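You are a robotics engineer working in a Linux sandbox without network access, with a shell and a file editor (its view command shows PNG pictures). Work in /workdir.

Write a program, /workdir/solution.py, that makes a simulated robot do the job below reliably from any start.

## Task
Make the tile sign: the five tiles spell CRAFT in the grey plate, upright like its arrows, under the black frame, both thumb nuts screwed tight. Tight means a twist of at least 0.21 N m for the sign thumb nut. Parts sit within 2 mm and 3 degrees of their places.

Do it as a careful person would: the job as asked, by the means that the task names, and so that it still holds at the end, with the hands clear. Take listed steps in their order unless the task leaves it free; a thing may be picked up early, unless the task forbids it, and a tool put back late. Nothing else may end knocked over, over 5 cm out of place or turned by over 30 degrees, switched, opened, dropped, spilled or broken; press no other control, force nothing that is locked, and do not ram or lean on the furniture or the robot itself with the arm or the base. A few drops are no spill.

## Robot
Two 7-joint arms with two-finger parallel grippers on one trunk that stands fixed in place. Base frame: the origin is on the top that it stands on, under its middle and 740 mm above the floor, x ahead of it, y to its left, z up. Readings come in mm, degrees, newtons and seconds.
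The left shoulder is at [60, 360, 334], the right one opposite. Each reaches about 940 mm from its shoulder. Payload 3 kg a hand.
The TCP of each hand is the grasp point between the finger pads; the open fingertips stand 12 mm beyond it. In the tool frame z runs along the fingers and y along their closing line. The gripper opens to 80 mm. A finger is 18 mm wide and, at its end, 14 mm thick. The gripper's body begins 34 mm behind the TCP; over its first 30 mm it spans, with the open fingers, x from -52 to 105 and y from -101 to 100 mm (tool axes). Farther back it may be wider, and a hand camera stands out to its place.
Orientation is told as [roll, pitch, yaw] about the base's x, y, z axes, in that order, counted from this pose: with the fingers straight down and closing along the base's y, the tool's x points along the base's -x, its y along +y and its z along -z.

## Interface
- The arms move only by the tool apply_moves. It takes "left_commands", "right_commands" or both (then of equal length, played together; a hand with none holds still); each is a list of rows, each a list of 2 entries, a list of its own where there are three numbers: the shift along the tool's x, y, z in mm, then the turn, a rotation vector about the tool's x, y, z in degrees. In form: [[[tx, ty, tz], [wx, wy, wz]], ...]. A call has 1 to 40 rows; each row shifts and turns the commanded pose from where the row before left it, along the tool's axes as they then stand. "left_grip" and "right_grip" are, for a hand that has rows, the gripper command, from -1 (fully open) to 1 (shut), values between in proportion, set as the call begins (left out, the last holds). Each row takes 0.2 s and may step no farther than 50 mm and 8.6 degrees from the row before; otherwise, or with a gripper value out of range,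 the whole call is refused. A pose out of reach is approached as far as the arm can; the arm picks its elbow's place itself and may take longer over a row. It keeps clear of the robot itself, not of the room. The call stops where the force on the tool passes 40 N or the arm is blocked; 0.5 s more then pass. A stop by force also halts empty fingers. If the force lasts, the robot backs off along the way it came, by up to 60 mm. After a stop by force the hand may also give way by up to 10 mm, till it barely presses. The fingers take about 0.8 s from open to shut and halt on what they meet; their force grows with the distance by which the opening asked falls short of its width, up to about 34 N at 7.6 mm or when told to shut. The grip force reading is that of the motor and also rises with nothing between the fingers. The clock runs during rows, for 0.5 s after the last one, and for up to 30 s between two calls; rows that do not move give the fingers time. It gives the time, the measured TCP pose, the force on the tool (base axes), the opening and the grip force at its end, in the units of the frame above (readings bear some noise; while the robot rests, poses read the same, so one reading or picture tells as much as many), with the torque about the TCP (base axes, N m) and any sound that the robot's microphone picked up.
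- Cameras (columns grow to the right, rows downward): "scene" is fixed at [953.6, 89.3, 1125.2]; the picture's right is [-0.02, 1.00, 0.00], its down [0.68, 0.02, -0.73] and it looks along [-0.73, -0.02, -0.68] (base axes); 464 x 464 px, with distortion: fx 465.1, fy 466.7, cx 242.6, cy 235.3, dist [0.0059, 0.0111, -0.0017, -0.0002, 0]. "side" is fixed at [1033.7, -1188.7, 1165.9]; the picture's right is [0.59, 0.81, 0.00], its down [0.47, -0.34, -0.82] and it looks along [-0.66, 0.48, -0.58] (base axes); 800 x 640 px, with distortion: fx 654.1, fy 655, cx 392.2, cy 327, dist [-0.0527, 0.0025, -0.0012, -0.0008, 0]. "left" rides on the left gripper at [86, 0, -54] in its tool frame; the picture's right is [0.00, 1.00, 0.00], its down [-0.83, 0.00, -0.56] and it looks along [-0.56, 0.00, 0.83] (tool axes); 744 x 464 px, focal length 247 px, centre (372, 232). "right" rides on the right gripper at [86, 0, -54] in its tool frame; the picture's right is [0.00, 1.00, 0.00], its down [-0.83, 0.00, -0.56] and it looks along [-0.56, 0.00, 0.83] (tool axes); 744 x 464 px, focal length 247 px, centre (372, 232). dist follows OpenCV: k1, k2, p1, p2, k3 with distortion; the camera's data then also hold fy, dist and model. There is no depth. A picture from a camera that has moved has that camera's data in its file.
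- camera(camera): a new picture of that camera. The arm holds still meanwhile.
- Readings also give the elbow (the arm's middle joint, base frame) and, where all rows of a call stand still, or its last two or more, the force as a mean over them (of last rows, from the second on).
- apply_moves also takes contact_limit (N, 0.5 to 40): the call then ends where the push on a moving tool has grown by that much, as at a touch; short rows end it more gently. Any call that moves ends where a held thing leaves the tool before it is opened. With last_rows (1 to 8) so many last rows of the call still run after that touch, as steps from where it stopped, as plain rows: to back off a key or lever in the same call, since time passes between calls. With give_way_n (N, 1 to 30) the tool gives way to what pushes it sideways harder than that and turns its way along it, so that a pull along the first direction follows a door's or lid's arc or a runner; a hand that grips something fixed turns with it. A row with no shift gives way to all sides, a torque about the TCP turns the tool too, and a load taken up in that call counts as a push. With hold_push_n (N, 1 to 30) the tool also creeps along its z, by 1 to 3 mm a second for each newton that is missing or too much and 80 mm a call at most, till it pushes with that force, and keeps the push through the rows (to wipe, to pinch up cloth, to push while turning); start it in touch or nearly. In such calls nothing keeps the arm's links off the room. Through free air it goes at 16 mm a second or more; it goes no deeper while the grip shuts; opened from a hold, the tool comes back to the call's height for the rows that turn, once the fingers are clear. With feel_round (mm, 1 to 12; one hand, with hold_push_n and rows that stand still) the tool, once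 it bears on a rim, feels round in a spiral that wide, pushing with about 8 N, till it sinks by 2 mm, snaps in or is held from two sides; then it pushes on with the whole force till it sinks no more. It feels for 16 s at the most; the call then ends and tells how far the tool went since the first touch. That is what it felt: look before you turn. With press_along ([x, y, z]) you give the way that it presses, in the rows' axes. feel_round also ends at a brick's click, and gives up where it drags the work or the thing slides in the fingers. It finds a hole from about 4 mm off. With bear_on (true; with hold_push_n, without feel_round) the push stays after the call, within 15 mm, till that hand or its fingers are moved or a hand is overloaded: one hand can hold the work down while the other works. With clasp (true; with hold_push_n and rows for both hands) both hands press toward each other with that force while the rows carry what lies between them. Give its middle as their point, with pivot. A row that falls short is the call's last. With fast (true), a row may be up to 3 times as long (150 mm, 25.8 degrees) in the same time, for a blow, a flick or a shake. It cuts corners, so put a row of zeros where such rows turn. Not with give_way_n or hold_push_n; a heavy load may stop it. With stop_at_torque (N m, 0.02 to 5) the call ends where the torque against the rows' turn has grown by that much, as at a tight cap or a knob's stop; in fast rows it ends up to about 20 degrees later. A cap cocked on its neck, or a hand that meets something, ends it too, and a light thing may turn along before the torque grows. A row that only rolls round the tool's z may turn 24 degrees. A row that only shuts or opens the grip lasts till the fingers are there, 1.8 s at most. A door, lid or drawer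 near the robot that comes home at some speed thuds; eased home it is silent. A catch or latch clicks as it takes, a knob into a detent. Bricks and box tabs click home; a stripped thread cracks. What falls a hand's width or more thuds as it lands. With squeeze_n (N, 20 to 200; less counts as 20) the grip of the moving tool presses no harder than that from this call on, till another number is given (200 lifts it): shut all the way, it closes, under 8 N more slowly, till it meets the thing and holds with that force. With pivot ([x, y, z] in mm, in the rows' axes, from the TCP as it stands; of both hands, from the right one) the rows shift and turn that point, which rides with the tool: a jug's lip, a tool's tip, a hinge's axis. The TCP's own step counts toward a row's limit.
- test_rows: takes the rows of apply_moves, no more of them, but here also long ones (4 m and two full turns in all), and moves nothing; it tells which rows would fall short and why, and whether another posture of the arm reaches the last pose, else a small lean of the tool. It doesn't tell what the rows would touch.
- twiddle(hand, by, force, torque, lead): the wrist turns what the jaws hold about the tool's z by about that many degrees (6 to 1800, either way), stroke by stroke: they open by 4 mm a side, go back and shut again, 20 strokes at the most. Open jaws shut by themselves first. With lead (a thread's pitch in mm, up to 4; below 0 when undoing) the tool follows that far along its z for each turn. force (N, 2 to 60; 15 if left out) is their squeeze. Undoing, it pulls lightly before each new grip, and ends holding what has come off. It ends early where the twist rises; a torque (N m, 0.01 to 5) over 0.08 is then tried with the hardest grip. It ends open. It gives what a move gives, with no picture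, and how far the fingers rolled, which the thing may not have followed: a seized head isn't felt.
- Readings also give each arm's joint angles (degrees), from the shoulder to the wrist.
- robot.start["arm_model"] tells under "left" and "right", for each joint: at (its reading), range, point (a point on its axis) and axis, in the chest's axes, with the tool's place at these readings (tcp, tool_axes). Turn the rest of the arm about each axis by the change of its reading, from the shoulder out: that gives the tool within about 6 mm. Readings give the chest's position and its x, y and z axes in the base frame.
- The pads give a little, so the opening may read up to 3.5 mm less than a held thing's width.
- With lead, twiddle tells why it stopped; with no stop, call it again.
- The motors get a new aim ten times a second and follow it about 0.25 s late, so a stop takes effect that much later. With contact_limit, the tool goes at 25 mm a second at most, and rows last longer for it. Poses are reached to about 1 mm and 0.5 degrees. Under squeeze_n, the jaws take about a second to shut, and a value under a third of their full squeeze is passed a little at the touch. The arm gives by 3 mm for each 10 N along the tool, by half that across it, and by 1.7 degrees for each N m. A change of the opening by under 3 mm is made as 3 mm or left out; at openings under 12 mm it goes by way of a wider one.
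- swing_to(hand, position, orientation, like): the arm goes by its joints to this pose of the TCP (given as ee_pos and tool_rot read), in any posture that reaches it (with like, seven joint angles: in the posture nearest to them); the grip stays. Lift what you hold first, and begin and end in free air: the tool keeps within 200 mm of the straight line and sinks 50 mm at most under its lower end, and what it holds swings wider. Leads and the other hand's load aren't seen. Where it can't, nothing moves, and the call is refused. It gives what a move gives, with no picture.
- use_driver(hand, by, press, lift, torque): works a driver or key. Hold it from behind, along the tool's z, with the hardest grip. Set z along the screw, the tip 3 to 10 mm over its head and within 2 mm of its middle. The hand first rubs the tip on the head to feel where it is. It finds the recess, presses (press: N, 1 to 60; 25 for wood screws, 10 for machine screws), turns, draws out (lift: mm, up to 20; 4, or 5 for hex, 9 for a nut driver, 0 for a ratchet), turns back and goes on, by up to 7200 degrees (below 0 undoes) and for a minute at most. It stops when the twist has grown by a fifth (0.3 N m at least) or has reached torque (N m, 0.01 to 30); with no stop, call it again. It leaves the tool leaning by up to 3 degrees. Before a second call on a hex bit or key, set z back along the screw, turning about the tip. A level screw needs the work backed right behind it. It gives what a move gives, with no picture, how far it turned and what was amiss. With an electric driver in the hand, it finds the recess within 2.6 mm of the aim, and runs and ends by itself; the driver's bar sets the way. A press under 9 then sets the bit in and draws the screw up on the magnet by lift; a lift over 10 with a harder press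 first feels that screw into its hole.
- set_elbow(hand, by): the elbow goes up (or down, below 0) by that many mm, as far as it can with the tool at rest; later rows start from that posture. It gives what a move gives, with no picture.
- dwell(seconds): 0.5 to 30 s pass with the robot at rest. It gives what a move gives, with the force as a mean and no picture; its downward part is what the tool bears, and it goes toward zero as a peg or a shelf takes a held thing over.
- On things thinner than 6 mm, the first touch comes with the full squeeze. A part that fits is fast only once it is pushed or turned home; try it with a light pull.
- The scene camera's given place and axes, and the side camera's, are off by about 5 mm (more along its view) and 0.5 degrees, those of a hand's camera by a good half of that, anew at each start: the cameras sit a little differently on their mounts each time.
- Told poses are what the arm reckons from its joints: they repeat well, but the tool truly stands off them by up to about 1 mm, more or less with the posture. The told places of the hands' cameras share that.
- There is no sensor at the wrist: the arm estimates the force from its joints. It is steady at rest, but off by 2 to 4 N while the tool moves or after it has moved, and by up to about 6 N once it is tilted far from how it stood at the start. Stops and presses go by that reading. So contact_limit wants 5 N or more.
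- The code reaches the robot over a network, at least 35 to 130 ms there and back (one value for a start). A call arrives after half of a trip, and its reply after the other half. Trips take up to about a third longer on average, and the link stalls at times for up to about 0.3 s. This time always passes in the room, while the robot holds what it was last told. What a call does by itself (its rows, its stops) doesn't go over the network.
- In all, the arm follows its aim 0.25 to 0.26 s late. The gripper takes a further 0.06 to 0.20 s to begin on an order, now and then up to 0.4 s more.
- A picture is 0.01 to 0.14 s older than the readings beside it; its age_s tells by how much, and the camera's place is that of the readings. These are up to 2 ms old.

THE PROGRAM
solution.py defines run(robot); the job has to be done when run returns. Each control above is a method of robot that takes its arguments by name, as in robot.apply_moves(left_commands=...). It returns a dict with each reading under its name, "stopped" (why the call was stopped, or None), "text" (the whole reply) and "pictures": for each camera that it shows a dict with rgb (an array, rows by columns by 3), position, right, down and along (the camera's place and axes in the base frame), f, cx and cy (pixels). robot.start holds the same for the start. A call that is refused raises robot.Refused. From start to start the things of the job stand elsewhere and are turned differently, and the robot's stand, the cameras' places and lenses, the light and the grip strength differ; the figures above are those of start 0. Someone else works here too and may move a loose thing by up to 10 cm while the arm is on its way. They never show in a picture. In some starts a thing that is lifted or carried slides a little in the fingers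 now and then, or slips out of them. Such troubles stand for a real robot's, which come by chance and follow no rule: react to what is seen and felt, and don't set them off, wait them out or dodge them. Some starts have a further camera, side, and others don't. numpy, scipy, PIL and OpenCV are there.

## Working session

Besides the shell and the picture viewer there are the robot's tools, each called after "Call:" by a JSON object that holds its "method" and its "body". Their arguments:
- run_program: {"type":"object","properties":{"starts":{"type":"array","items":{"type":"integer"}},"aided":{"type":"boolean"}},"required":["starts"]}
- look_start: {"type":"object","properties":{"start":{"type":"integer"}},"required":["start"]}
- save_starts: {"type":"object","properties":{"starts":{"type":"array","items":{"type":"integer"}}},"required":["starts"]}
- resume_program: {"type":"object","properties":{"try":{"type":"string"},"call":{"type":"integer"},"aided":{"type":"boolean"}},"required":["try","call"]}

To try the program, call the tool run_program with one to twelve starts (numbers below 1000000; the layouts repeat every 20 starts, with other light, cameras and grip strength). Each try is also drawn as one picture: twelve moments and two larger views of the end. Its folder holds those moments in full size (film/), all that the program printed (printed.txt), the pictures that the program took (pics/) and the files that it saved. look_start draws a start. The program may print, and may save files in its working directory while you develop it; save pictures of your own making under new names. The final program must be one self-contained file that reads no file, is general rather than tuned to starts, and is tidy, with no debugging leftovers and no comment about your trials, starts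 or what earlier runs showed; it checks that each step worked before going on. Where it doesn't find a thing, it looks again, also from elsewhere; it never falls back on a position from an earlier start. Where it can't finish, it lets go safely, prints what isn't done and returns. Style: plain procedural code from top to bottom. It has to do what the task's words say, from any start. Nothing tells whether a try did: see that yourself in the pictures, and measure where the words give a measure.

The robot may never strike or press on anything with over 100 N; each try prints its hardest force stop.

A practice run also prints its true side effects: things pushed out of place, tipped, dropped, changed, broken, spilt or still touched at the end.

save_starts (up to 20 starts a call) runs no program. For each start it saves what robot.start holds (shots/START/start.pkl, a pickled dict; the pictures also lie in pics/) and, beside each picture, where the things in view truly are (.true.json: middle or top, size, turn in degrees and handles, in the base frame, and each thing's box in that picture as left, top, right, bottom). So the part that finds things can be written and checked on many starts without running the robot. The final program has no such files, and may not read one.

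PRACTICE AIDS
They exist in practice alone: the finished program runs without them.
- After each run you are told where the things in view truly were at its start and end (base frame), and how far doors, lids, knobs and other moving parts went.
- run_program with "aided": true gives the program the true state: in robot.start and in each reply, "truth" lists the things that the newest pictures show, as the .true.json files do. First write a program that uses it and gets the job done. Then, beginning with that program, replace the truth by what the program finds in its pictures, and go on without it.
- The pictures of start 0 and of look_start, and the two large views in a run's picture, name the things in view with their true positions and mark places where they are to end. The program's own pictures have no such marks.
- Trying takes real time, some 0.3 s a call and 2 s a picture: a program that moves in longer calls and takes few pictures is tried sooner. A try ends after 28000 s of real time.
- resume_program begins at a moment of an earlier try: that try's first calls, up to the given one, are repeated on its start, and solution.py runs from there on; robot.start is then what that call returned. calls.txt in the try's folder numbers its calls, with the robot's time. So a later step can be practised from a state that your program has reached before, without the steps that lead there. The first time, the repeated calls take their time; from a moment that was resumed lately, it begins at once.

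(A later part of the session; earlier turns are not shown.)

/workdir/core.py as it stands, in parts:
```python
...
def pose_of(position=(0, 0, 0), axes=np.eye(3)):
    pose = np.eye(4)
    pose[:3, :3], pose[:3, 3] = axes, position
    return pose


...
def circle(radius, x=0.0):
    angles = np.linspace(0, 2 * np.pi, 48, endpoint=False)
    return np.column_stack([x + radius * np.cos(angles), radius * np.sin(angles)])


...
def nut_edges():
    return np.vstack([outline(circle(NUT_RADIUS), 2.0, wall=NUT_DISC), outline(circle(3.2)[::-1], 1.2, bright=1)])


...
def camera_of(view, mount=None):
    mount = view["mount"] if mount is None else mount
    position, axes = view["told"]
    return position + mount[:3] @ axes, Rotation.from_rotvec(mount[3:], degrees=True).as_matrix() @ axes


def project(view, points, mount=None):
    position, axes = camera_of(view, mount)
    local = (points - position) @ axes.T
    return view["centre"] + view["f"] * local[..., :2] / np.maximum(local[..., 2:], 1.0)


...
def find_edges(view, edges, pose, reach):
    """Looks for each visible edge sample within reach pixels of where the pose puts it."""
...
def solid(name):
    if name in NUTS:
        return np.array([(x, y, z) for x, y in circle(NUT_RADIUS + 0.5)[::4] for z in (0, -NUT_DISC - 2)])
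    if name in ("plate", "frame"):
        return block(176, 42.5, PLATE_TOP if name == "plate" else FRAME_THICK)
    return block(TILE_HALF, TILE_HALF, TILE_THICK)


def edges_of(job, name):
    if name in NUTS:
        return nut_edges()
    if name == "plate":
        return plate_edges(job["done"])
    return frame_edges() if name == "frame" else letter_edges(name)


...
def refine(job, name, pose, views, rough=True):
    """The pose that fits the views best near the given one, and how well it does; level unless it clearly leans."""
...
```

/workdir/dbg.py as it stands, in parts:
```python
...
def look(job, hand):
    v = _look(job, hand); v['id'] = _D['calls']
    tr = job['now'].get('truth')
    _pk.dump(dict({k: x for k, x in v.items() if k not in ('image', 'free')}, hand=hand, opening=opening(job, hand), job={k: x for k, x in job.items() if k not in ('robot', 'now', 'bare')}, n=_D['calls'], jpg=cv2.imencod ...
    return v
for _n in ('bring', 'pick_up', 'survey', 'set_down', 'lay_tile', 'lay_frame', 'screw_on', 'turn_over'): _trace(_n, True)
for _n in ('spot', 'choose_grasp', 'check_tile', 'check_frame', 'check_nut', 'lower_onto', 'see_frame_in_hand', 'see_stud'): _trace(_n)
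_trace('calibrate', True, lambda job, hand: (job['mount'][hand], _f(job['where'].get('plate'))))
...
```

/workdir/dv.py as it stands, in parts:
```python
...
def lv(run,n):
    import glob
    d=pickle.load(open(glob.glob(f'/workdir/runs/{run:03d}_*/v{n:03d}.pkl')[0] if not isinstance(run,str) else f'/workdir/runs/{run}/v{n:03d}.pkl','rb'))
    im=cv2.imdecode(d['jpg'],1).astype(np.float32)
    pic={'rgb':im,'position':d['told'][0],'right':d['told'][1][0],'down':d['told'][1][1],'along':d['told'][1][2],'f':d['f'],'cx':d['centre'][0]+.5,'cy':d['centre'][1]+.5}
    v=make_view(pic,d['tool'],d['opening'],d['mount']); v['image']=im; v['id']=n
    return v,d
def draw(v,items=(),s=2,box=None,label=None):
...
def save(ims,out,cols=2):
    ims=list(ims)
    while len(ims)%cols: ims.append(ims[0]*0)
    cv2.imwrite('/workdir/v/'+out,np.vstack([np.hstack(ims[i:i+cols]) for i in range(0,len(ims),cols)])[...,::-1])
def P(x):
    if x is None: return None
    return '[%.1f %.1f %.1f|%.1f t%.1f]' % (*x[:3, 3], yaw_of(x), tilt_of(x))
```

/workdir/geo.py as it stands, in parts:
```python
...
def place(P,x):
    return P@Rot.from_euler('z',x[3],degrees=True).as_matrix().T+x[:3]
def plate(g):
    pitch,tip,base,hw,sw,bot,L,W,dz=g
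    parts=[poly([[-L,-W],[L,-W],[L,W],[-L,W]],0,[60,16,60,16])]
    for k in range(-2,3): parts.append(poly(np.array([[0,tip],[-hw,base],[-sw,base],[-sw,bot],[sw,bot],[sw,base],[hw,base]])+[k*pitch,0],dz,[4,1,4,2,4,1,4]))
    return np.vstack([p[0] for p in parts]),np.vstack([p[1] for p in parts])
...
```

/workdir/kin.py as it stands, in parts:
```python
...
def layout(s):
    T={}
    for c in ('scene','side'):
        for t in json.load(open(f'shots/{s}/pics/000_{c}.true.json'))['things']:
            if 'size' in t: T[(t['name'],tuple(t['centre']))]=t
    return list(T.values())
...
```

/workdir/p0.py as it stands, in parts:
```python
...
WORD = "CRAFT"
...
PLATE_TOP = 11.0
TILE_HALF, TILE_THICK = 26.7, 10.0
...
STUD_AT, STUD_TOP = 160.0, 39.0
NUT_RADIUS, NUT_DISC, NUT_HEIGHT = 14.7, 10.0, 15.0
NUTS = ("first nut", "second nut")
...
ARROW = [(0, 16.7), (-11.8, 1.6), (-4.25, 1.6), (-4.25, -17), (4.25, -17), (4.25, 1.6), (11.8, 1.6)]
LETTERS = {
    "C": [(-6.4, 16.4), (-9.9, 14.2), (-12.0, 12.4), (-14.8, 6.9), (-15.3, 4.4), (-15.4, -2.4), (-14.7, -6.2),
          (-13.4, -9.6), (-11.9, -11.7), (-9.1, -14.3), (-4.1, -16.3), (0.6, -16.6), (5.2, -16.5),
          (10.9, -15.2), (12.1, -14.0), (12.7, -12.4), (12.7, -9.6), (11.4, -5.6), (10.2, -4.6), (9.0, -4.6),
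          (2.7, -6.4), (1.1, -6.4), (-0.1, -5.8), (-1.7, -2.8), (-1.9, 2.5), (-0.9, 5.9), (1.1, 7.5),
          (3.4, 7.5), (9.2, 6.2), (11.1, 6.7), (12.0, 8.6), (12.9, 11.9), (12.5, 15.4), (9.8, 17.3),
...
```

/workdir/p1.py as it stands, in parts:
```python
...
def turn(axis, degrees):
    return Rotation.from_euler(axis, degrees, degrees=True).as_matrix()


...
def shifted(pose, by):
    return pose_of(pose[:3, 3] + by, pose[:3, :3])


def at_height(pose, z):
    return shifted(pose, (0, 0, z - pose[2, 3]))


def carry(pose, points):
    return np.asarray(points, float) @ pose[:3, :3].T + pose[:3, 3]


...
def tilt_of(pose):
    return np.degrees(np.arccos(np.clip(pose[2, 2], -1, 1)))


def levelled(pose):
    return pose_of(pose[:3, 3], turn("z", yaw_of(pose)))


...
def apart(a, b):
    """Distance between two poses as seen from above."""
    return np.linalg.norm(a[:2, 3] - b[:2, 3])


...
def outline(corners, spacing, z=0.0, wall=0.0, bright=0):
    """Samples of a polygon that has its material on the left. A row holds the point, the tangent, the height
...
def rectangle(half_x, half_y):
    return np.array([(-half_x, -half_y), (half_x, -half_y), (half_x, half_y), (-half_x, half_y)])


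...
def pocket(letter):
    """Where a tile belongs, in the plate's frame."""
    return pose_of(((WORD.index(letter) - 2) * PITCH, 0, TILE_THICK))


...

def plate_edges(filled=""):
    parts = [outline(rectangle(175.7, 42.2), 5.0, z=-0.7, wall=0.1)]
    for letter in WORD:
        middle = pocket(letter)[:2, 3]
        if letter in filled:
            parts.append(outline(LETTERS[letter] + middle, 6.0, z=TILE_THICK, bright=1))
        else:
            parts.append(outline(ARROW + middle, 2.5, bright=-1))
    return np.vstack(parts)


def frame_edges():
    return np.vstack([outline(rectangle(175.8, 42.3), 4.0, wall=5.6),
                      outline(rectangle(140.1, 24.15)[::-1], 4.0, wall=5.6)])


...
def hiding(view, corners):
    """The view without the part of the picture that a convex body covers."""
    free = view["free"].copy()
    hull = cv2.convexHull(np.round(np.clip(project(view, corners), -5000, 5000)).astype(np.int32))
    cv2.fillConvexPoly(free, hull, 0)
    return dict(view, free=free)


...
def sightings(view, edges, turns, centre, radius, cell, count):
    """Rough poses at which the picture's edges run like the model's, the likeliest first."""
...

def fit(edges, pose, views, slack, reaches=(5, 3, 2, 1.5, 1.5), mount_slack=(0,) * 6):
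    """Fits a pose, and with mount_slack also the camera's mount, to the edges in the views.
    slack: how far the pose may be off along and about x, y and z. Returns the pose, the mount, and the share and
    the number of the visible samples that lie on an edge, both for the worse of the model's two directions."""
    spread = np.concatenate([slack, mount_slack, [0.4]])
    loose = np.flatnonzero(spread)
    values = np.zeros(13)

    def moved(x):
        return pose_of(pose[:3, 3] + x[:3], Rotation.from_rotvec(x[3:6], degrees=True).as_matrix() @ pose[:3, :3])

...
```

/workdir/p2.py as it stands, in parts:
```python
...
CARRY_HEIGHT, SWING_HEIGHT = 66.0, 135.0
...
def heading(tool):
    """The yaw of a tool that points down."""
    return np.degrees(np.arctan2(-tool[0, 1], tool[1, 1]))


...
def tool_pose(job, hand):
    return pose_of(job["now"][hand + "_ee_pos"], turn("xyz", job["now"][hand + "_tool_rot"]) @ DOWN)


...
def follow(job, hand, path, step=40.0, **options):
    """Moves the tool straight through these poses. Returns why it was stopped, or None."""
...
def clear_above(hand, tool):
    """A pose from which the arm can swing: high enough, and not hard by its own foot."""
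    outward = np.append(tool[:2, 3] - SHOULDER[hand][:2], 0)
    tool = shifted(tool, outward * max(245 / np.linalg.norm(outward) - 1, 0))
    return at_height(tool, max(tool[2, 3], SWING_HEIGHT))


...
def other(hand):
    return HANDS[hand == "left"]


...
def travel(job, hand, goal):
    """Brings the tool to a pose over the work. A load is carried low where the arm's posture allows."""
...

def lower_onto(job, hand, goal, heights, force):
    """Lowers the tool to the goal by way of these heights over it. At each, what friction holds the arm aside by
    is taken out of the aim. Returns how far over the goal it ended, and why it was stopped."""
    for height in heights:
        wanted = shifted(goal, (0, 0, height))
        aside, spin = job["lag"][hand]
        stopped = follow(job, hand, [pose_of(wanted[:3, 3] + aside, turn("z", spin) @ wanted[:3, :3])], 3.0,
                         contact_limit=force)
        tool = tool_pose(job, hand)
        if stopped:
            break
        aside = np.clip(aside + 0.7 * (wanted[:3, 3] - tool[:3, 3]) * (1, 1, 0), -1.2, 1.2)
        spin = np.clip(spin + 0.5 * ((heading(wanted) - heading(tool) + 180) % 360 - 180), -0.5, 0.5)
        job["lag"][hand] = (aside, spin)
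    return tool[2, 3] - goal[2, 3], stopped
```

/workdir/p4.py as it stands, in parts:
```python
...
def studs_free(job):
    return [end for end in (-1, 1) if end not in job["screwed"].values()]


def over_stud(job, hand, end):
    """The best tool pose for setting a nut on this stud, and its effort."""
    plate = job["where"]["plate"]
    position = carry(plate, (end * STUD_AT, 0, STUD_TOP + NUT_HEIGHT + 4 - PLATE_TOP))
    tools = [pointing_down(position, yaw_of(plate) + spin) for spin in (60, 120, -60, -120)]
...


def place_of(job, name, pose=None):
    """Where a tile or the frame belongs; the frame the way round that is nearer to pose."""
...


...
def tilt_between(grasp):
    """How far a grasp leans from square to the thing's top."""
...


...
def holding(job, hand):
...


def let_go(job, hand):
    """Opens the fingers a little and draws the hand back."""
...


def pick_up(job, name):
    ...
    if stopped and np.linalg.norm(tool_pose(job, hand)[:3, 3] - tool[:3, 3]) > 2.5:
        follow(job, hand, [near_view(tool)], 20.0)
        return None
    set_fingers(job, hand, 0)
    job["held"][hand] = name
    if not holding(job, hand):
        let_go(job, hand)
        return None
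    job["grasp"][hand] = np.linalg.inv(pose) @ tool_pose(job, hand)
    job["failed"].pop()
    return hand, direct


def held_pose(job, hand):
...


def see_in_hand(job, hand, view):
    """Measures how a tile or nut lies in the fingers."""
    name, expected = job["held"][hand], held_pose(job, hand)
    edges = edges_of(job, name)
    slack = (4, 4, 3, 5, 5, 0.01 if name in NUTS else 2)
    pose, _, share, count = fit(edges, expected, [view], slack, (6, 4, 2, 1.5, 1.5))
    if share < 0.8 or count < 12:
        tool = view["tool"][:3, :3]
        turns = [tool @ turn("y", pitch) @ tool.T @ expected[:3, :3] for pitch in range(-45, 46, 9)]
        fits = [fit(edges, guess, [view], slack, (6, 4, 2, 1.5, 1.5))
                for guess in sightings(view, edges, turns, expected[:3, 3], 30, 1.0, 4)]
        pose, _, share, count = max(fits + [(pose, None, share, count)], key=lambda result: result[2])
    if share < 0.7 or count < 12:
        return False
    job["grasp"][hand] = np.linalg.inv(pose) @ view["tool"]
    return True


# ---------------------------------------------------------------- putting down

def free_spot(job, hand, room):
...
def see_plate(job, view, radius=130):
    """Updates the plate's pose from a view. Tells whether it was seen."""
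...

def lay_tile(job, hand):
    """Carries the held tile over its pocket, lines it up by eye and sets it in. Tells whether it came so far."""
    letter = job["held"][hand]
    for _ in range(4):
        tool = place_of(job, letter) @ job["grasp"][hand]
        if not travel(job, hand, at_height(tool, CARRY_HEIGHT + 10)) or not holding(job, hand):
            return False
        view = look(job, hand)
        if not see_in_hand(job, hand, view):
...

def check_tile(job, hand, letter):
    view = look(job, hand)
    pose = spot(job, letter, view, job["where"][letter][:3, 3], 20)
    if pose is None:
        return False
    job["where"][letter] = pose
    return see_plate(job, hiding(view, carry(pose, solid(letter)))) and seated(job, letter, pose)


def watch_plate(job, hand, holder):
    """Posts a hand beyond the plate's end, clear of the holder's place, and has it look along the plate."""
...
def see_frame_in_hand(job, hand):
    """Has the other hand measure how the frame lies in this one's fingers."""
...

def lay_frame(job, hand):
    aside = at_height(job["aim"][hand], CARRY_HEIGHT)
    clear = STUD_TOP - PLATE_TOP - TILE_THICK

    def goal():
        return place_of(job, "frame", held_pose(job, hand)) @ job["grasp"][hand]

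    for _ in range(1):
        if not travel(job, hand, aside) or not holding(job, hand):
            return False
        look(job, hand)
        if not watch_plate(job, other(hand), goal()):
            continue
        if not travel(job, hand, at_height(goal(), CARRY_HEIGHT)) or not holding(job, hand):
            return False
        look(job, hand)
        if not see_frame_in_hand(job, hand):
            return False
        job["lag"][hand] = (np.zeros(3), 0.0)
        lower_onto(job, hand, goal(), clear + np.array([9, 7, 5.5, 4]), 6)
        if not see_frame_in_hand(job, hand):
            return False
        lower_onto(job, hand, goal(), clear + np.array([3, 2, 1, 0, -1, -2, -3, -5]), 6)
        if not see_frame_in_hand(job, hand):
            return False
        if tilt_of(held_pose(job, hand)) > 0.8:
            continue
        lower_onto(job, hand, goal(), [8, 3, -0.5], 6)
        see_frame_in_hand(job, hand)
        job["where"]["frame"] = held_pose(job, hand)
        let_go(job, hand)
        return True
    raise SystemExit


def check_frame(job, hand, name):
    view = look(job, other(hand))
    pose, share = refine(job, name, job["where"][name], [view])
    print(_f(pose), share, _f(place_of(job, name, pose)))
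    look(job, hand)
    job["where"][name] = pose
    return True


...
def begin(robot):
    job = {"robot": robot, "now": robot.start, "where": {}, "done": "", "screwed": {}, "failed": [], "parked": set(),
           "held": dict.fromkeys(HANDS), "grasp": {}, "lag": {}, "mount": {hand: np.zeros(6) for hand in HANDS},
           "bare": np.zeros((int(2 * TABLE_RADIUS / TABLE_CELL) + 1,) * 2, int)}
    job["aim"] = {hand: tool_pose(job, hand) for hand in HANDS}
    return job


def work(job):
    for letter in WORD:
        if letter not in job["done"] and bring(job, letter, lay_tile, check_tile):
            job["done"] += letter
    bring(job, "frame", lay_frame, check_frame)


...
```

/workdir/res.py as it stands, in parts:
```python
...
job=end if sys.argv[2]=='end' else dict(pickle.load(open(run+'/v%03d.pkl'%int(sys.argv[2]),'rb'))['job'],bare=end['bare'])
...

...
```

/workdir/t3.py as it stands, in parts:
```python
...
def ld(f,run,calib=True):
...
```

View /workdir/v/b.png

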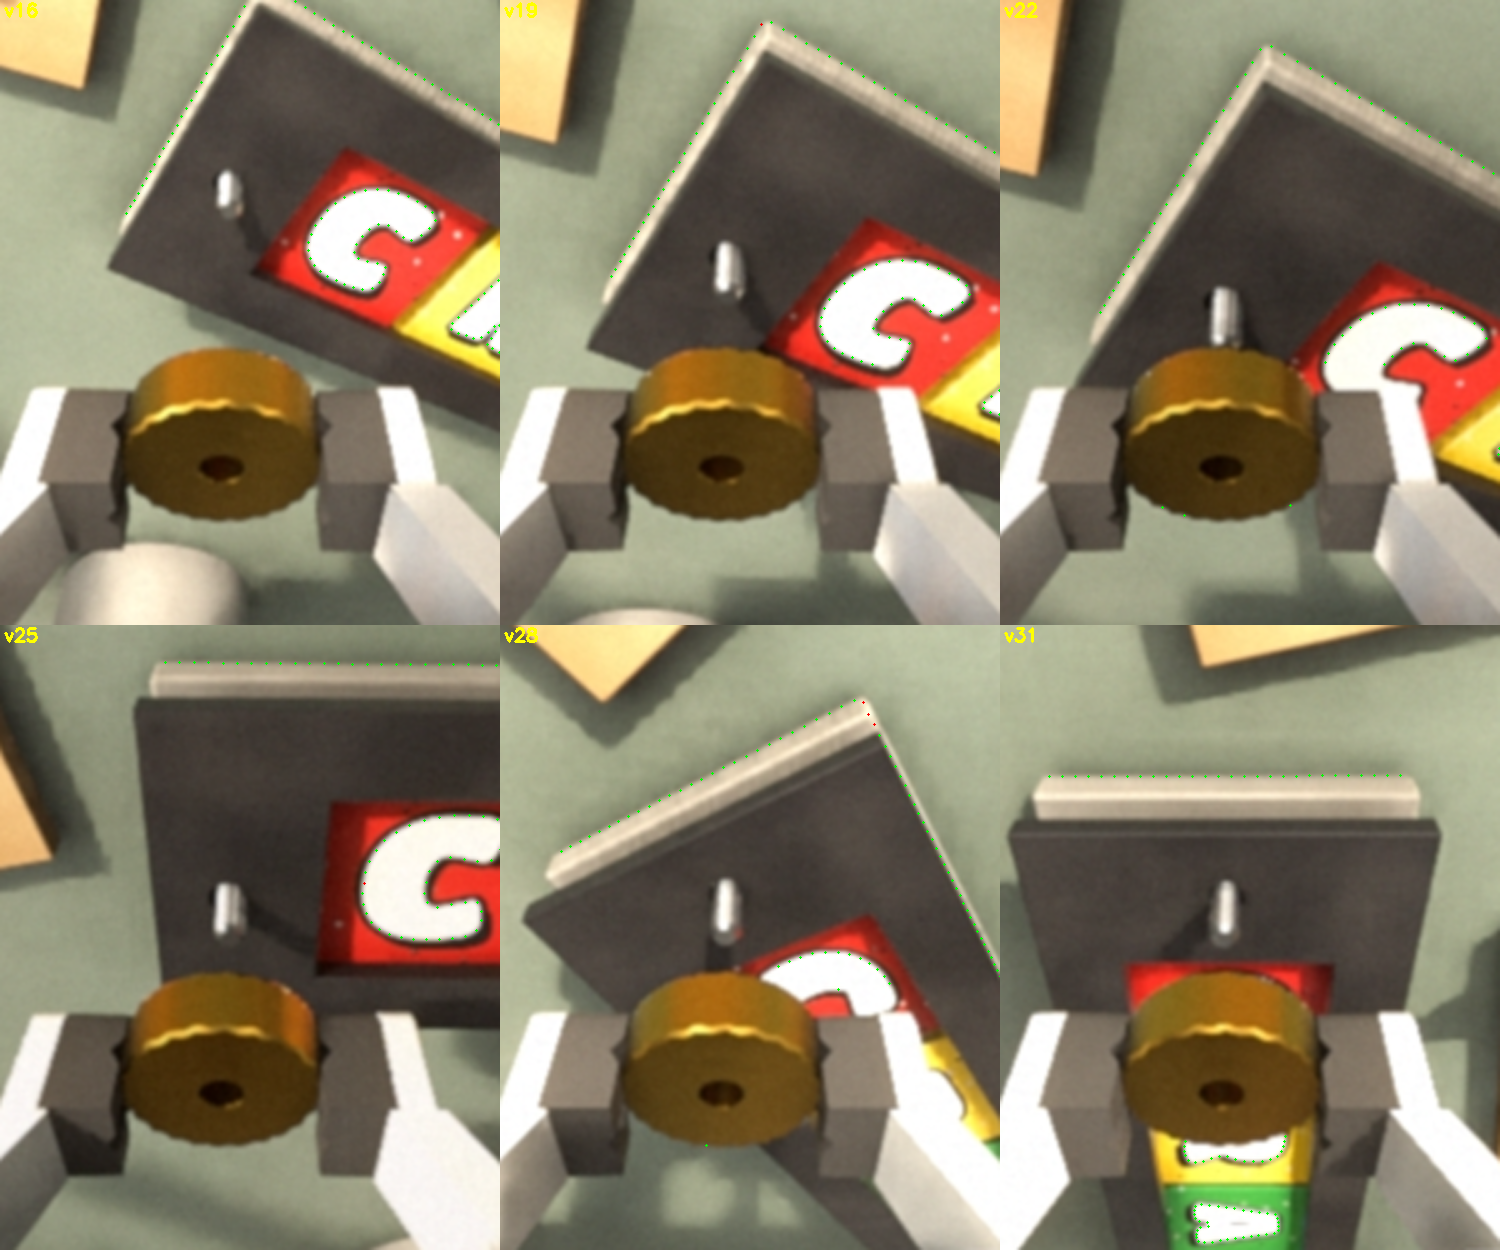

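```bash
cd /workdir && ls runs/006_start8 runs/006_start9 | grep nut; cat > t2.py <<'E'
from t3 import *
ims=[]
def show(v,p0):
    p,s=refine(job,'first nut',p0,[v]); c=project(v,p[:3,3]).astype(int); print(P(p0),P(p),s)
    ims.append(draw(v,[(nut_edges(),p)],4,(c[0]-48,c[1]-52,c[0]+48,c[1]+38),' '))
v,d=lv(12,9); show(v,pose_of((291.9,-379.3,23)))
v,d=lv(12,19); show(v,d['tool']@np.linalg.inv(d['job']['grasp']['left']))
for run,s in (('006_start9',9),('006_start8',8)):
    for f in sorted(glob.glob(f'runs/{run}/nut*')):
        v,t=ld(f,run); v['id']=0
        T=min([x for x in layout(s) if 'nut' in x['name']],key=lambda x:np.hypot(*(x['centre'][:2]-v['tool'][:2,3])))
        if T['tilt']>5: continue
        print(f,v['tool'][2,3],end=' '); show(v,pose_of((*T['centre'][:2],23)))
save(ims,'b.png',4)
E
python3 t2.py
```

```text
nutleft_30.pkl
nutleft_31.pkl
nutleft_32.pkl
nutright_59.pkl
nutright_60.pkl
nutright_61.pkl
nutleft_27.pkl
nutleft_28.pkl
nutleft_29.pkl
nutright_59.pkl
nutright_60.pkl
nutright_61.pkl
[291.9 -379.3 23.0|0.0 t0.0] [291.9 -379.3 19.9|0.0 t0.0] 1.0
[271.0 85.0 76.8|-33.0 t1.1] [271.0 84.9 76.9|-33.0 t0.0] 0.9615384615384616
runs/006_start9/nutleft_27.pkl 60.1 [351.0 325.0 23.0|0.0 t0.0] [353.3 325.0 21.6|0.0 t0.0] 1.0
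runs/006_start9/nutleft_28.pkl 59.5 [351.0 325.0 23.0|0.0 t0.0] [351.9 326.6 21.1|0.0 t0.0] 0.9642857142857143
runs/006_start9/nutleft_29.pkl 71.6 [351.0 325.0 23.0|0.0 t0.0] [349.8 324.7 20.6|0.0 t0.0] 0.8888888888888888
runs/006_start8/nutleft_30.pkl 59.9 [281.0 295.0 23.0|0.0 t0.0] [284.2 294.4 20.7|-0.0 t0.0] 0.96875
runs/006_start8/nutleft_31.pkl 60.3 [281.0 295.0 23.0|0.0 t0.0] [282.6 296.0 21.0|-0.0 t0.0] 0.9666666666666667
runs/006_start8/nutleft_32.pkl 60.1 [281.0 295.0 23.0|0.0 t0.0] [280.1 294.7 20.1|0.0 t0.0] 0.8928571428571429
runs/006_start8/nutright_59.pkl 59.7 [291.0 -377.0 23.0|0.0 t0.0] [292.9 -377.1 21.5|0.0 t0.0] 0.9259259259259259
runs/006_start8/nutright_60.pkl 59.9 [291.0 -377.0 23.0|0.0 t0.0] [291.6 -375.3 21.3|0.0 t0.0] 1.0
runs/006_start8/nutright_61.pkl 60.1 [291.0 -377.0 23.0|0.0 t0.0] [290.5 -377.3 21.6|0.0 t0.0] 0.9629629629629629
```

View /workdir/v/b.png

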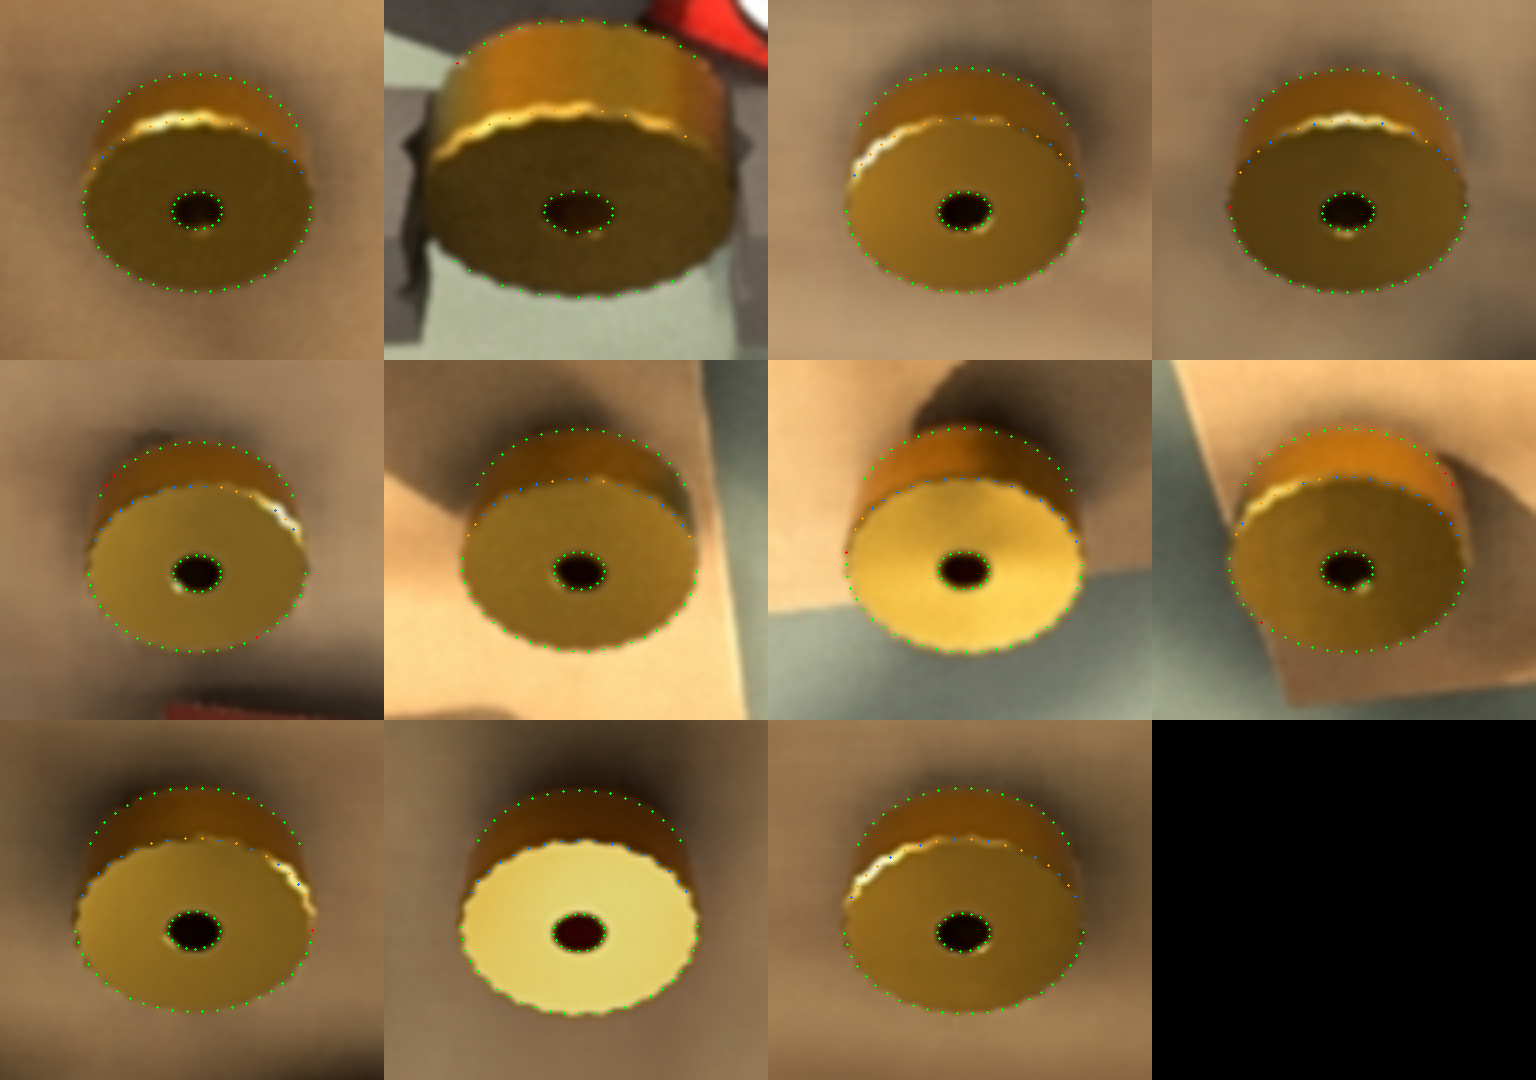

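```bash
cd /workdir && python3 - <<'E'
s=open('p0.py').read()
s=s.replace("NUT_RADIUS, NUT_DISC, NUT_HEIGHT = 14.7, 10.0, 15.0","NUT_RADIUS, NUT_DISC, NUT_HEIGHT = 14.45, 9.7, 15.0")
open('p0.py','w').write(s)
s=open('p1.py').read()
old=s[s.index("def plate_edges"):s.index("def frame_edges")]
s=s.replace(old,'''def plate_edges(done):
    """The plate with the parts that are in place. Its rim is told by its skyline, under the frame by its foot."""
    rim = rectangle(175.7, 42.2)
    parts = [outline(rim[::-1], 3.0, z=-10.3, wall=0.1) if "frame" in done else outline(rim, 5.0, z=-0.7, wall=0.1)]
    for letter in WORD:
        middle = pocket(letter)[:2, 3]
        if letter in done:
            parts.append(outline(LETTERS[letter] + middle, 4.0, z=TILE_THICK, bright=1))
        else:
            parts.append(outline(ARROW + middle, 2.5, bright=-1))
    return np.vstack(parts)


''')
s=s.replace("mount_slack=(0,) * 6):","mount_slack=(0,) * 6, axes=np.eye(3)):")
s=s.replace("along and about x, y and z.","along and about the axes.")
s=s.replace("return pose_of(pose[:3, 3] + x[:3], Rotation.from_rotvec(x[3:6], degrees=True).as_matrix() @ pose[:3, :3])",
"spin = Rotation.from_rotvec(axes @ x[3:6], degrees=True).as_matrix()\n        return pose_of(pose[:3, 3] + axes @ x[:3], spin @ pose[:3, :3])")
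open('p1.py','w').write(s)
s=open('p2.py').read()
s=s[:s.index("def lower_onto")]+'''def line_up(job, hand, goal, spin_leeway=0.5):
    """Brings the tool closely to a pose. Its joints stick near their aim, so it comes in afresh each time,
    aiming off by what it missed."""
    aim = goal
    for _ in range(5):
        follow(job, hand, [pose_of(aim[:3, 3] + (0, 0, 4), turn("z", 1.5) @ aim[:3, :3])], 15.0)
        follow(job, hand, [aim], 2.0)
        tool = tool_pose(job, hand)
        spin = (heading(goal) - heading(tool) + 180) % 360 - 180
        if apart(tool, goal) < 0.5 and abs(spin) < spin_leeway:
            break
        aim = pose_of(aim[:3, 3] + np.clip(goal[:3, 3] - tool[:3, 3], -1, 1) * (0.5, 0.5, 0),
                      turn("z", 0.7 * np.clip(spin, -0.5, 0.5)) @ aim[:3, :3])


def sink(job, hand, z, force=6):
    """Lowers the tool to this height or until it touches. Returns how far it stayed above."""
    follow(job, hand, [at_height(job["aim"][hand], z)], 3.0, contact_limit=force)
    return tool_pose(job, hand)[2, 3] - z
'''
open('p2.py','w').write(s)
s=open('p4.py').read()
s=s.replace('''    job["grasp"][hand] = np.linalg.inv(pose) @ tool_pose(job, hand)
    job["failed"].pop()''','''    middle = carry(np.linalg.inv(tool_pose(job, hand)), pose[:3, 3])
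    middle[1] = np.linalg.inv(grasp)[1, 3]
    job["grasp"][hand] = np.linalg.inv(pose_of(middle, grasp[:3, :3].T))
    job["failed"].pop()''')
old=s[s.index("def see_in_hand"):s.index("# ---------------------------------------------------------------- putting down")]
s=s.replace(old,'''def see_in_hand(job, hand, view):
    """Measures how a tile or nut lies in the fingers, between which it can only slide and tip."""
    name, expected, axes = job["held"][hand], held_pose(job, hand), view["tool"][:3, :3]
    edges = edges_of(job, name)

    def fitted(guess):
        return fit(edges, guess, [view], (4, 1, 3, 0.2, 5, 0.2), (6, 4, 2, 1.5, 1.5), axes=axes)

    pose, _, share, count = fitted(expected)
    if share < 0.85 or count < 12:
        turns = [axes @ turn("y", pitch) @ axes.T @ expected[:3, :3] for pitch in range(-45, 46, 6)]
        fits = [fitted(guess) for guess in sightings(view, edges, turns, expected[:3, 3], 30, 1.0, 4)]
        pose, _, share, count = max(fits + [(pose, None, share, count)], key=lambda result: result[2])
    if share < 0.7 or count < 12:
        return False
    job["grasp"][hand] = np.linalg.inv(pose) @ view["tool"]
    return True


''')
old=s[s.index("def lay_tile"):s.index("def check_tile")]
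s=s.replace(old,'''def sight_load(job, hand, tool):
    """Carries a tile or nut to this pose and looks at it and at the plate. Tells whether it is held well enough."""
    name = job["held"][hand]
    for post in (tool, at_height(clear_above(hand, tool), 220)):
        if not travel(job, hand, post) or not holding(job, hand):
            return False
        view = look(job, hand)
        if not see_in_hand(job, hand, view):
            return False
        if see_plate(job, hiding(view, carry(held_pose(job, hand), solid(name)))):
            grasp = job["grasp"][hand]
            return tilt_between(grasp) < 9 and abs(grasp[0, 3]) < 6 and 0 < grasp[2, 3] < 9.5
    return False


def lay_tile(job, hand):
    """Carries the held tile over its pocket, lines it up by eye and sets it in. Tells whether it came so far."""
    letter = job["held"][hand]
    for _ in range(4):
        planned = place_of(job, letter) @ job["grasp"][hand]
        if not sight_load(job, hand, at_height(planned, CARRY_HEIGHT)):
            return False
        goal = place_of(job, letter) @ job["grasp"][hand]
        if apart(goal, planned) > 10 or job["aim"][hand][2, 3] > 100:
            continue
        line_up(job, hand, shifted(goal, (0, 0, 12)))
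        if sink(job, hand, goal[2, 3] - 0.5, 7) < 4.5 and holding(job, hand):
            job["where"][letter] = held_pose(job, hand)
            let_go(job, hand)
            return True
    return False


''')
old=s[s.index("def lay_frame"):s.index("def check_frame")]
s=s.replace(old,'''def lay_frame(job, hand):
    aside = at_height(job["aim"][hand], CARRY_HEIGHT)
    clear = STUD_TOP - PLATE_TOP - TILE_THICK

    def goal():
        return place_of(job, "frame", held_pose(job, hand)) @ job["grasp"][hand]

    for along in (0, 0, 1.0, -1.0, 0, 1.8, -1.8):
        if not travel(job, hand, aside) or not holding(job, hand):
            return False
        if not watch_plate(job, other(hand), goal()):
            continue
        if not travel(job, hand, at_height(goal(), CARRY_HEIGHT)) or not holding(job, hand):
            return False
        for height, leeway in ((7, 0.5), (2.5, 0.13)):
            if not see_frame_in_hand(job, hand):
                return False
            line_up(job, hand, shifted(goal(), along * job["where"]["plate"][:3, 0] + (0, 0, clear + height)), leeway)
        if sink(job, hand, goal()[2, 3] + clear - 6) > 2.5 or not see_frame_in_hand(job, hand):
            continue
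        if tilt_of(held_pose(job, hand)) > 0.9:
            continue
        sink(job, hand, goal()[2, 3] - 0.3, 8)
        job["where"]["frame"] = held_pose(job, hand)
        let_go(job, hand)
        return True
    return False


PROBES = [(0, 0), (1.4, 0), (-1.4, 0), (0.7, 1.2), (-0.7, -1.2), (-0.7, 1.2), (0.7, -1.2), (2.7, 0), (-2.7, 0)]


def screw_on(job, hand):
    name = job["held"][hand]
    end = min(studs_free(job), key=lambda end: over_stud(job, hand, end)[0])
    for _ in range(4):
        planned = over_stud(job, hand, end)[1]
        if not sight_load(job, hand, at_height(planned, 78)):
            return False
        tip = carry(job["where"]["plate"], (end * STUD_AT, 0, STUD_TOP - PLATE_TOP))
        goal = pose_of(tip + (0, 0, NUT_HEIGHT), levelled(held_pose(job, hand))[:3, :3]) @ job["grasp"][hand]
        if apart(goal, planned) > 10 or job["aim"][hand][2, 3] > 100:
            continue
        for x, y in PROBES:
            line_up(job, hand, goal @ pose_of((x, y, -3.5)))
            short = sink(job, hand, goal[2, 3] - 9)
            if short < 5.5:
                return True
    return False


''')
s=s.replace('''    job = {"robot": robot, "now": robot.start, "where": {}, "done": "",''','''    job = {"robot": robot, "now": robot.start, "where": {}, "done": [],''').replace(' "lag": {},','')
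s=s.replace('job["done"] += letter','job["done"].append(letter)')
open('p4.py','w').write(s)
s=open('dbg.py').read()
s=s.replace("'lower_onto'","'sink', 'line_up'").replace("'see_stud'","'sight_load'")
open('dbg.py','w').write(s)
E
python3 res.py 9 end 'job["done"]=list("CRAFT")+["frame"]
def tr():
    print("   truth",[(x["name"][5:10],x["centre"],x["yaw"],x["tilt"]) for x in job["now"].get("truth",[]) if "nut" in x["name"] or "plate" in x["name"]], job["now"]["left_moment"])
job["failed"]=[("right",pointing_down((291,-378,25),a)) for a in range(0,360,20)]
hand,direct=pick_up(job,"second nut")
screw_on(job,hand); tr()
for k in range(3):
    r=act(job,"twiddle",hand=hand,by=720,force=15,lead=1.0,torque=0.3); look(job,hand); tr()
    if r["stopped"]: break
'
```

```text
(no output)
```

Call:
{"method": "resume_program", "body": {"try": "009_start8", "call": 248, "aided": true}}

```text
start 8: the program ran to its end; ended at 474 s after 25 calls; force stops 0; side effects: none; picture: runs/014_start8/film.png
truly, at the start (base frame, mm): sign plate middle [251.0, -74.0, 19.0], turned -96.0 degrees; purple letter tile middle [392.0, 194.0, 20.0], turned -81.0 degrees; green letter tile middle [378.0, 283.0, 20.0], turned 9.0 degrees; yellow letter tile middle [303.0, 180.0, 20.0], turned -81.0 degrees; red letter tile middle [365.0, -341.0, 20.0], turned 179.0 degrees; blue letter tile middle [363.0, -431.0, 20.0], turned -91.0 degrees; sign frame middle [408.0, -77.0, 23.0], turned -83.0 degrees; sign thumb nut middle [281.0, 295.0, 16.0], turned 49.0 degrees; sign thumb nut middle [291.0, -377.0, 16.0], turned 41.0 degrees; frame rest board middle [408.0, -77.0, 10.0], turned -83.0 degrees; right tile board middle [319.0, -385.0, 8.0], turned -91.0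 degrees; left tile board middle [340.0, 231.0, 8.0], turned -81.0 degrees; first print browser page middle [363.0, -792.0, 553.0], turned to -44.0 degrees (shut -55.0, open 55.0)
truly, at the end (base frame, mm): sign plate middle [257.0, -71.0, 19.0], turned -93.0 degrees; purple letter tile middle [252.0, -187.0, 16.0], turned -93.0 degrees; green letter tile middle [257.0, -71.0, 16.0], turned -93.0 degrees; yellow letter tile middle [260.0, -13.0, 16.0], turned -93.0 degrees; red letter tile middle [263.0, 45.0, 16.0], turned -93.0 degrees; blue letter tile middle [255.0, -129.0, 16.0], turned -93.0 degrees; sign frame middle [258.0, -70.0, 24.0], turned -93.0 degrees; sign thumb nut middle [281.0, 295.0, 16.0], turned 49.0 degrees; sign thumb nut middle [265.0, 89.0, 34.0], turned 10.0 degrees; left tile board middle [340.0, 231.0, 8.0], turned -81.0 degrees; frame rest board middle [408.0, -77.0, 10.0], turned -83.0 degrees; first print browser page middle [363.0, -792.0, 553.0], turned to -44.0 degrees (shut -55.0, open 55.0)
truly, parts that move: first print browser page turns from -55 (shut) to 55 (open) degrees: -44 at the start, -44 to -44 on the way, -44 at the end
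                              
                                                                                                                                                                                                        
                                                                                                                                                                                                        
                                                                                                                                                                                                        
                                                                                                                                                                                                        
                                                                                                                                                                                                        
                                                                                                                                                                                                        
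                                                                                                                                                                                                        
                                                                                                                                                                                                        
                                                                                                                                                                                                        
                                                                                                                                                                                                        
                                                                                                                                                                                                        
                                                                                                                                                                                                        
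END ['C', 'R', 'A', 'F', 'T', 'frame'] {} 25 calls 300 s
```

```bash
cd /workdir && ./lg 014 700 | sed 's/ q \[[^]]*\]//; s/was asked.*//'
```

```text
>pick_up  second nut
  #1 298s r apply T[292.8 -75.3 135.3|86.8 t0.1] w29.9 F [1.1, -0.8, -1.0] 
  #2 301s r swing T[430.5 -389.3 539.8|-0.0 t0.2] w29.9 F [0.3, -1.7, -0.7] 
 choose_grasp  second nut = (left T[0.0 0.0 4.5|-120.0 t0.0] True) 
 #4 302s l apply T[271.0 139.1 101.0|-93.0 t0.2] w42.3 F [1.0, -2.0, 1.1] 
 #5 303s l apply T[271.5 138.3 135.5|-92.9 t0.2] w42.3 F [1.2, -0.5, 0.2] 
 #6 307s l swing T[290.9 -378.3 134.3|-119.7 t0.1] w42.3 F [-0.6, -2.3, 0.1] 
 #8 308s l apply T[290.8 -377.9 65.5|-119.7 t0.1] w42.3 F [0.6, -0.8, -1.2] 
 spot  second nut v9 [ 290.77 -378.13   20.96] 25 = P[292.9 -378.2 21.8|-0.0 t0.0] 
 #11 310s l apply T[293.1 -378.4 40.1|-119.7 t0.1] w42.3 F [1.0, -1.7, 0.1] 
 #12 311s l apply T[292.5 -378.2 26.1|-119.7 t0.1] w42.3 F [1.0, -0.8, 0.3] 
 #13 313s l apply T[292.5 -378.3 26.2|-120.1 t0.1] w28.8 F [0.5, -1.3, -0.1] 
pick_up  = (left True) 
>screw_on  left
  #15 318s l apply T[269.8 85.4 78.1|-152.9 t0.2] w28.8 F [0.3, -1.5, 0.6] 
   fit fitted (v16) P[273.0 86.1 76.0|-32.9 t2.4] 0.89 16
  see_in_hand  left v16 = True T[-2.3 -2.3 2.3|-120.0 t2.3]
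  see_plate  v16 = True P[261.0 -75.2 11.1|-93.0 t0.0]
 sight_load  left T[269.6 84.8 78.0|-153.1 t0.0] = True 
  #17 319s l apply T[266.8 84.1 64.4|-151.6 t2.2] w28.8 F [0.5, -2.1, 0.0] 
  #18 320s l apply T[266.4 84.0 60.6|-153.1 t2.2] w28.8 F [0.8, -0.9, -0.7] 
 line_up  left T[266.3 83.9 59.9|-152.9 t2.3] = None 
  #19 322s l apply T[266.5 84.4 50.6|-153.0 t2.2] w28.5 F [0.3, 0.0, 0.0] STOP row 5 (left hand): touch 
 sink  left 47.37 = 3.23 
screw_on  = True 
   truth [('plate', [259.0, -75.0, 19.0], -93.0, 0), ('thumb', [281.0, 295.0, 16.0], 49.0, 0), ('thumb', [267.0, 85.0, 40.0], 10.0, 0)] [0.08, 0.06, 0.18]
#20 372s l twidd T[265.9 86.0 49.3|-153.8 t2.4] w44.6 F [-0.1, -0.5, 0.4] 
   TW {'hand': 'left', 'by': 720, 'force': 15, 'lead': 1.0, 'torque': 0.3} [-0.04, 0.07, 0.16] ['fingers rolled: 720.0', 'strokes: 6']
   truth [('plate', [258.0, -74.0, 19.0], -93.0, 0), ('thumb', [281.0, 295.0, 16.0], 49.0, 0), ('thumb', [265.0, 86.0, 38.0], 11.0, 0)] [-0.04, 0.07, 0.16]
#22 423s l twidd T[265.8 87.5 47.2|-154.5 t2.8] w44.9 F [0.9, -1.4, 0.0] 
   TW {'hand': 'left', 'by': 720, 'force': 15, 'lead': 1.0, 'torque': 0.3} [0.02, 0.29, 0.12] ['fingers rolled: 720.0', 'strokes: 6']
   truth [('plate', [258.0, -72.0, 19.0], -93.0, 0), ('thumb', [281.0, 295.0, 16.0], 49.0, 0), ('thumb', [265.0, 87.0, 36.0], 11.0, 0)] [0.02, 0.29, 0.12]
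#24 474s l twidd T[264.5 87.6 46.3|-155.1 t2.6] w44.6 F [1.1, -1.1, -0.9] 
   TW {'hand': 'left', 'by': 720, 'force': 15, 'lead': 1.0, 'torque': 0.3} [0.19, 0.23, 0.05] ['fingers rolled: 720.0', 'strokes: 6']
   truth [('plate', [257.0, -71.0, 19.0], -93.0, 0), ('thumb', [281.0, 295.0, 16.0], 49.0, 0), ('thumb', [265.0, 89.0, 34.0], 10.0, 0)] [0.19, 0.23, 0.05]
END ['C', 'R', 'A', 'F', 'T', 'frame'] {} 25 calls 300 s
```

```bash
cd /workdir && cat > t2.py <<'E'
from t3 import *
import dv
V=[]
v,d=lv(12,9); V.append((v,pose_of((291.9,-379.3,20)),23,'b'))
v,d=lv(14,9); V.append((v,pose_of((292.9,-378.2,21.8)),23,'b'))
for run,n,g in ((12,16,.9),(12,22,.9),(12,28,.9),(14,16,3.2)):
    v,d=lv(run,n); V.append((v,levelled(d['tool']@np.linalg.inv(d['job']['grasp']['left'])),d['tool'][2,3]-g,'h'))
for run,s in (('006_start9',9),('006_start8',8)):
    for f in sorted(glob.glob(f'runs/{run}/nut*')):
        v,t=ld(f,run); v['id']=0
        T=min([x for x in layout(s) if 'nut' in x['name']],key=lambda x:np.hypot(*(x['centre'][:2]-v['tool'][:2,3])))
        if T['tilt']<5: V.append((v,pose_of((*T['centre'][:2],23)),23,'b'))
if __name__=='__main__':
  for v,p,z,k in V:
    p=fit(nut_edges(),p,[v],(6,6,6,0,0,0),(6,4,2,1.5,1.5))[0]
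    eye=camera_of(v)[0]; q=eye+(p[:3,3]-eye)*(z-eye[2])/(p[2,3]-eye[2])
    hole=outline(circle(3.2)[::-1],0.5,bright=1)
    q=fit(hole,pose_of(q),[v],(2,2,0,0,0,0),(2,1.5,1.5))[0]
    out='%s dz %.1f dxy %.1f'%(k,p[2,3]-z,np.linalg.norm(p[:2,3]-q[:2,3]))
    for kind,e,bins in (('top',outline(circle(14.5),.7),((0,25),(25,55),(55,80),(150,180))),('foot',outline(circle(14.5),.7,z=-10),((110,135),(135,160),(160,180))),('hole',hole,((0,45),(45,135),(135,180)))):
        rows,hits,normals,found,sure,off=find_edges(v,e,q,2.5)
        pts=carry(q,rows[:,:3]); o=rows[:,:3]*(1,1,0); o/=np.linalg.norm(o,axis=1)[:,None]
        kk=((project(v,pts+o)-project(v,pts))*normals).sum(1)
        w=(q[:3,3]-eye)*(1,1,0); a=np.degrees(np.arccos(o@w/np.linalg.norm(w)))
        out+=' '+kind+' '+' '.join('%5.2f'%np.median((off/kk)[found&(a>=l)&(a<h)]) if (found&(a>=l)&(a<h)).any() else '  -  ' for l,h in bins)
    print(out)
E
python3 t2.py
```

```text
b dz -1.3 dxy 1.1 top -0.31 -0.26 -0.19 -0.76 foot -0.47 -0.39 -0.44 hole -0.40 -0.17 -0.24
b dz -1.1 dxy 1.0 top -0.16 -0.28 -0.20 -0.71 foot -0.35 -0.43 -0.48 hole -0.47 -0.18 -0.28
h dz -0.8 dxy 1.2 top -0.37 -0.38   -   -0.97 foot -0.46 -0.54 -0.67 hole -0.17 -0.07 -0.22
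h dz 0.1 dxy 0.5 top -0.31 -0.34   -   -0.84 foot  0.07 -0.05 -0.16 hole -0.21 -0.08 -0.20
h dz -0.4 dxy 0.5 top -0.32 -0.39   -   -0.72 foot  0.03 -0.29 -0.30 hole -0.05 -0.03 -0.04
h dz 0.0 dxy 0.5 top -0.48 -0.48   -   -0.66 foot  0.15  0.10 -0.07 hole -0.17 -0.01 -0.02
b dz 0.5 dxy 0.6 top -0.16 -0.12 -0.11  0.59 foot  0.04 -0.10 -0.28 hole -0.09 -0.10 -0.12
b dz -0.3 dxy 0.3 top -0.20 -0.10 -0.07 -0.65 foot -0.12 -0.18 -0.33 hole -0.27 -0.01 -0.13
b dz -0.3 dxy 0.3 top -0.05 -0.16 -0.05  0.24 foot -0.00 -0.14 -0.20 hole -0.09 -0.11 -0.15
b dz -0.7 dxy 0.4 top -0.47 -0.47 -0.33  0.02 foot -0.15 -0.21 -0.20 hole -0.24 -0.28 -0.22
b dz -0.3 dxy 0.2 top -0.15 -0.24 -0.15 -0.29 foot -0.26  0.00  0.18 hole -0.26 -0.17 -0.24
b dz -1.1 dxy 0.9 top -0.38 -0.33 -0.25 -0.34 foot -0.04 -0.38 -0.53 hole -0.38 -0.18 -0.33
b dz 0.0 dxy 0.2 top -0.25 -0.19 -0.01  0.04 foot -0.01  0.00 -0.04 hole  0.09 -0.04  0.00
b dz -0.0 dxy 0.0 top -0.17 -0.12 -0.20 -0.18 foot -0.03  0.14  0.15 hole  0.03  0.02  0.05
b dz 0.3 dxy 0.3 top -0.26 -0.13  0.04  0.48 foot  0.02 -0.10 -0.20 hole -0.03 -0.00 -0.05
```

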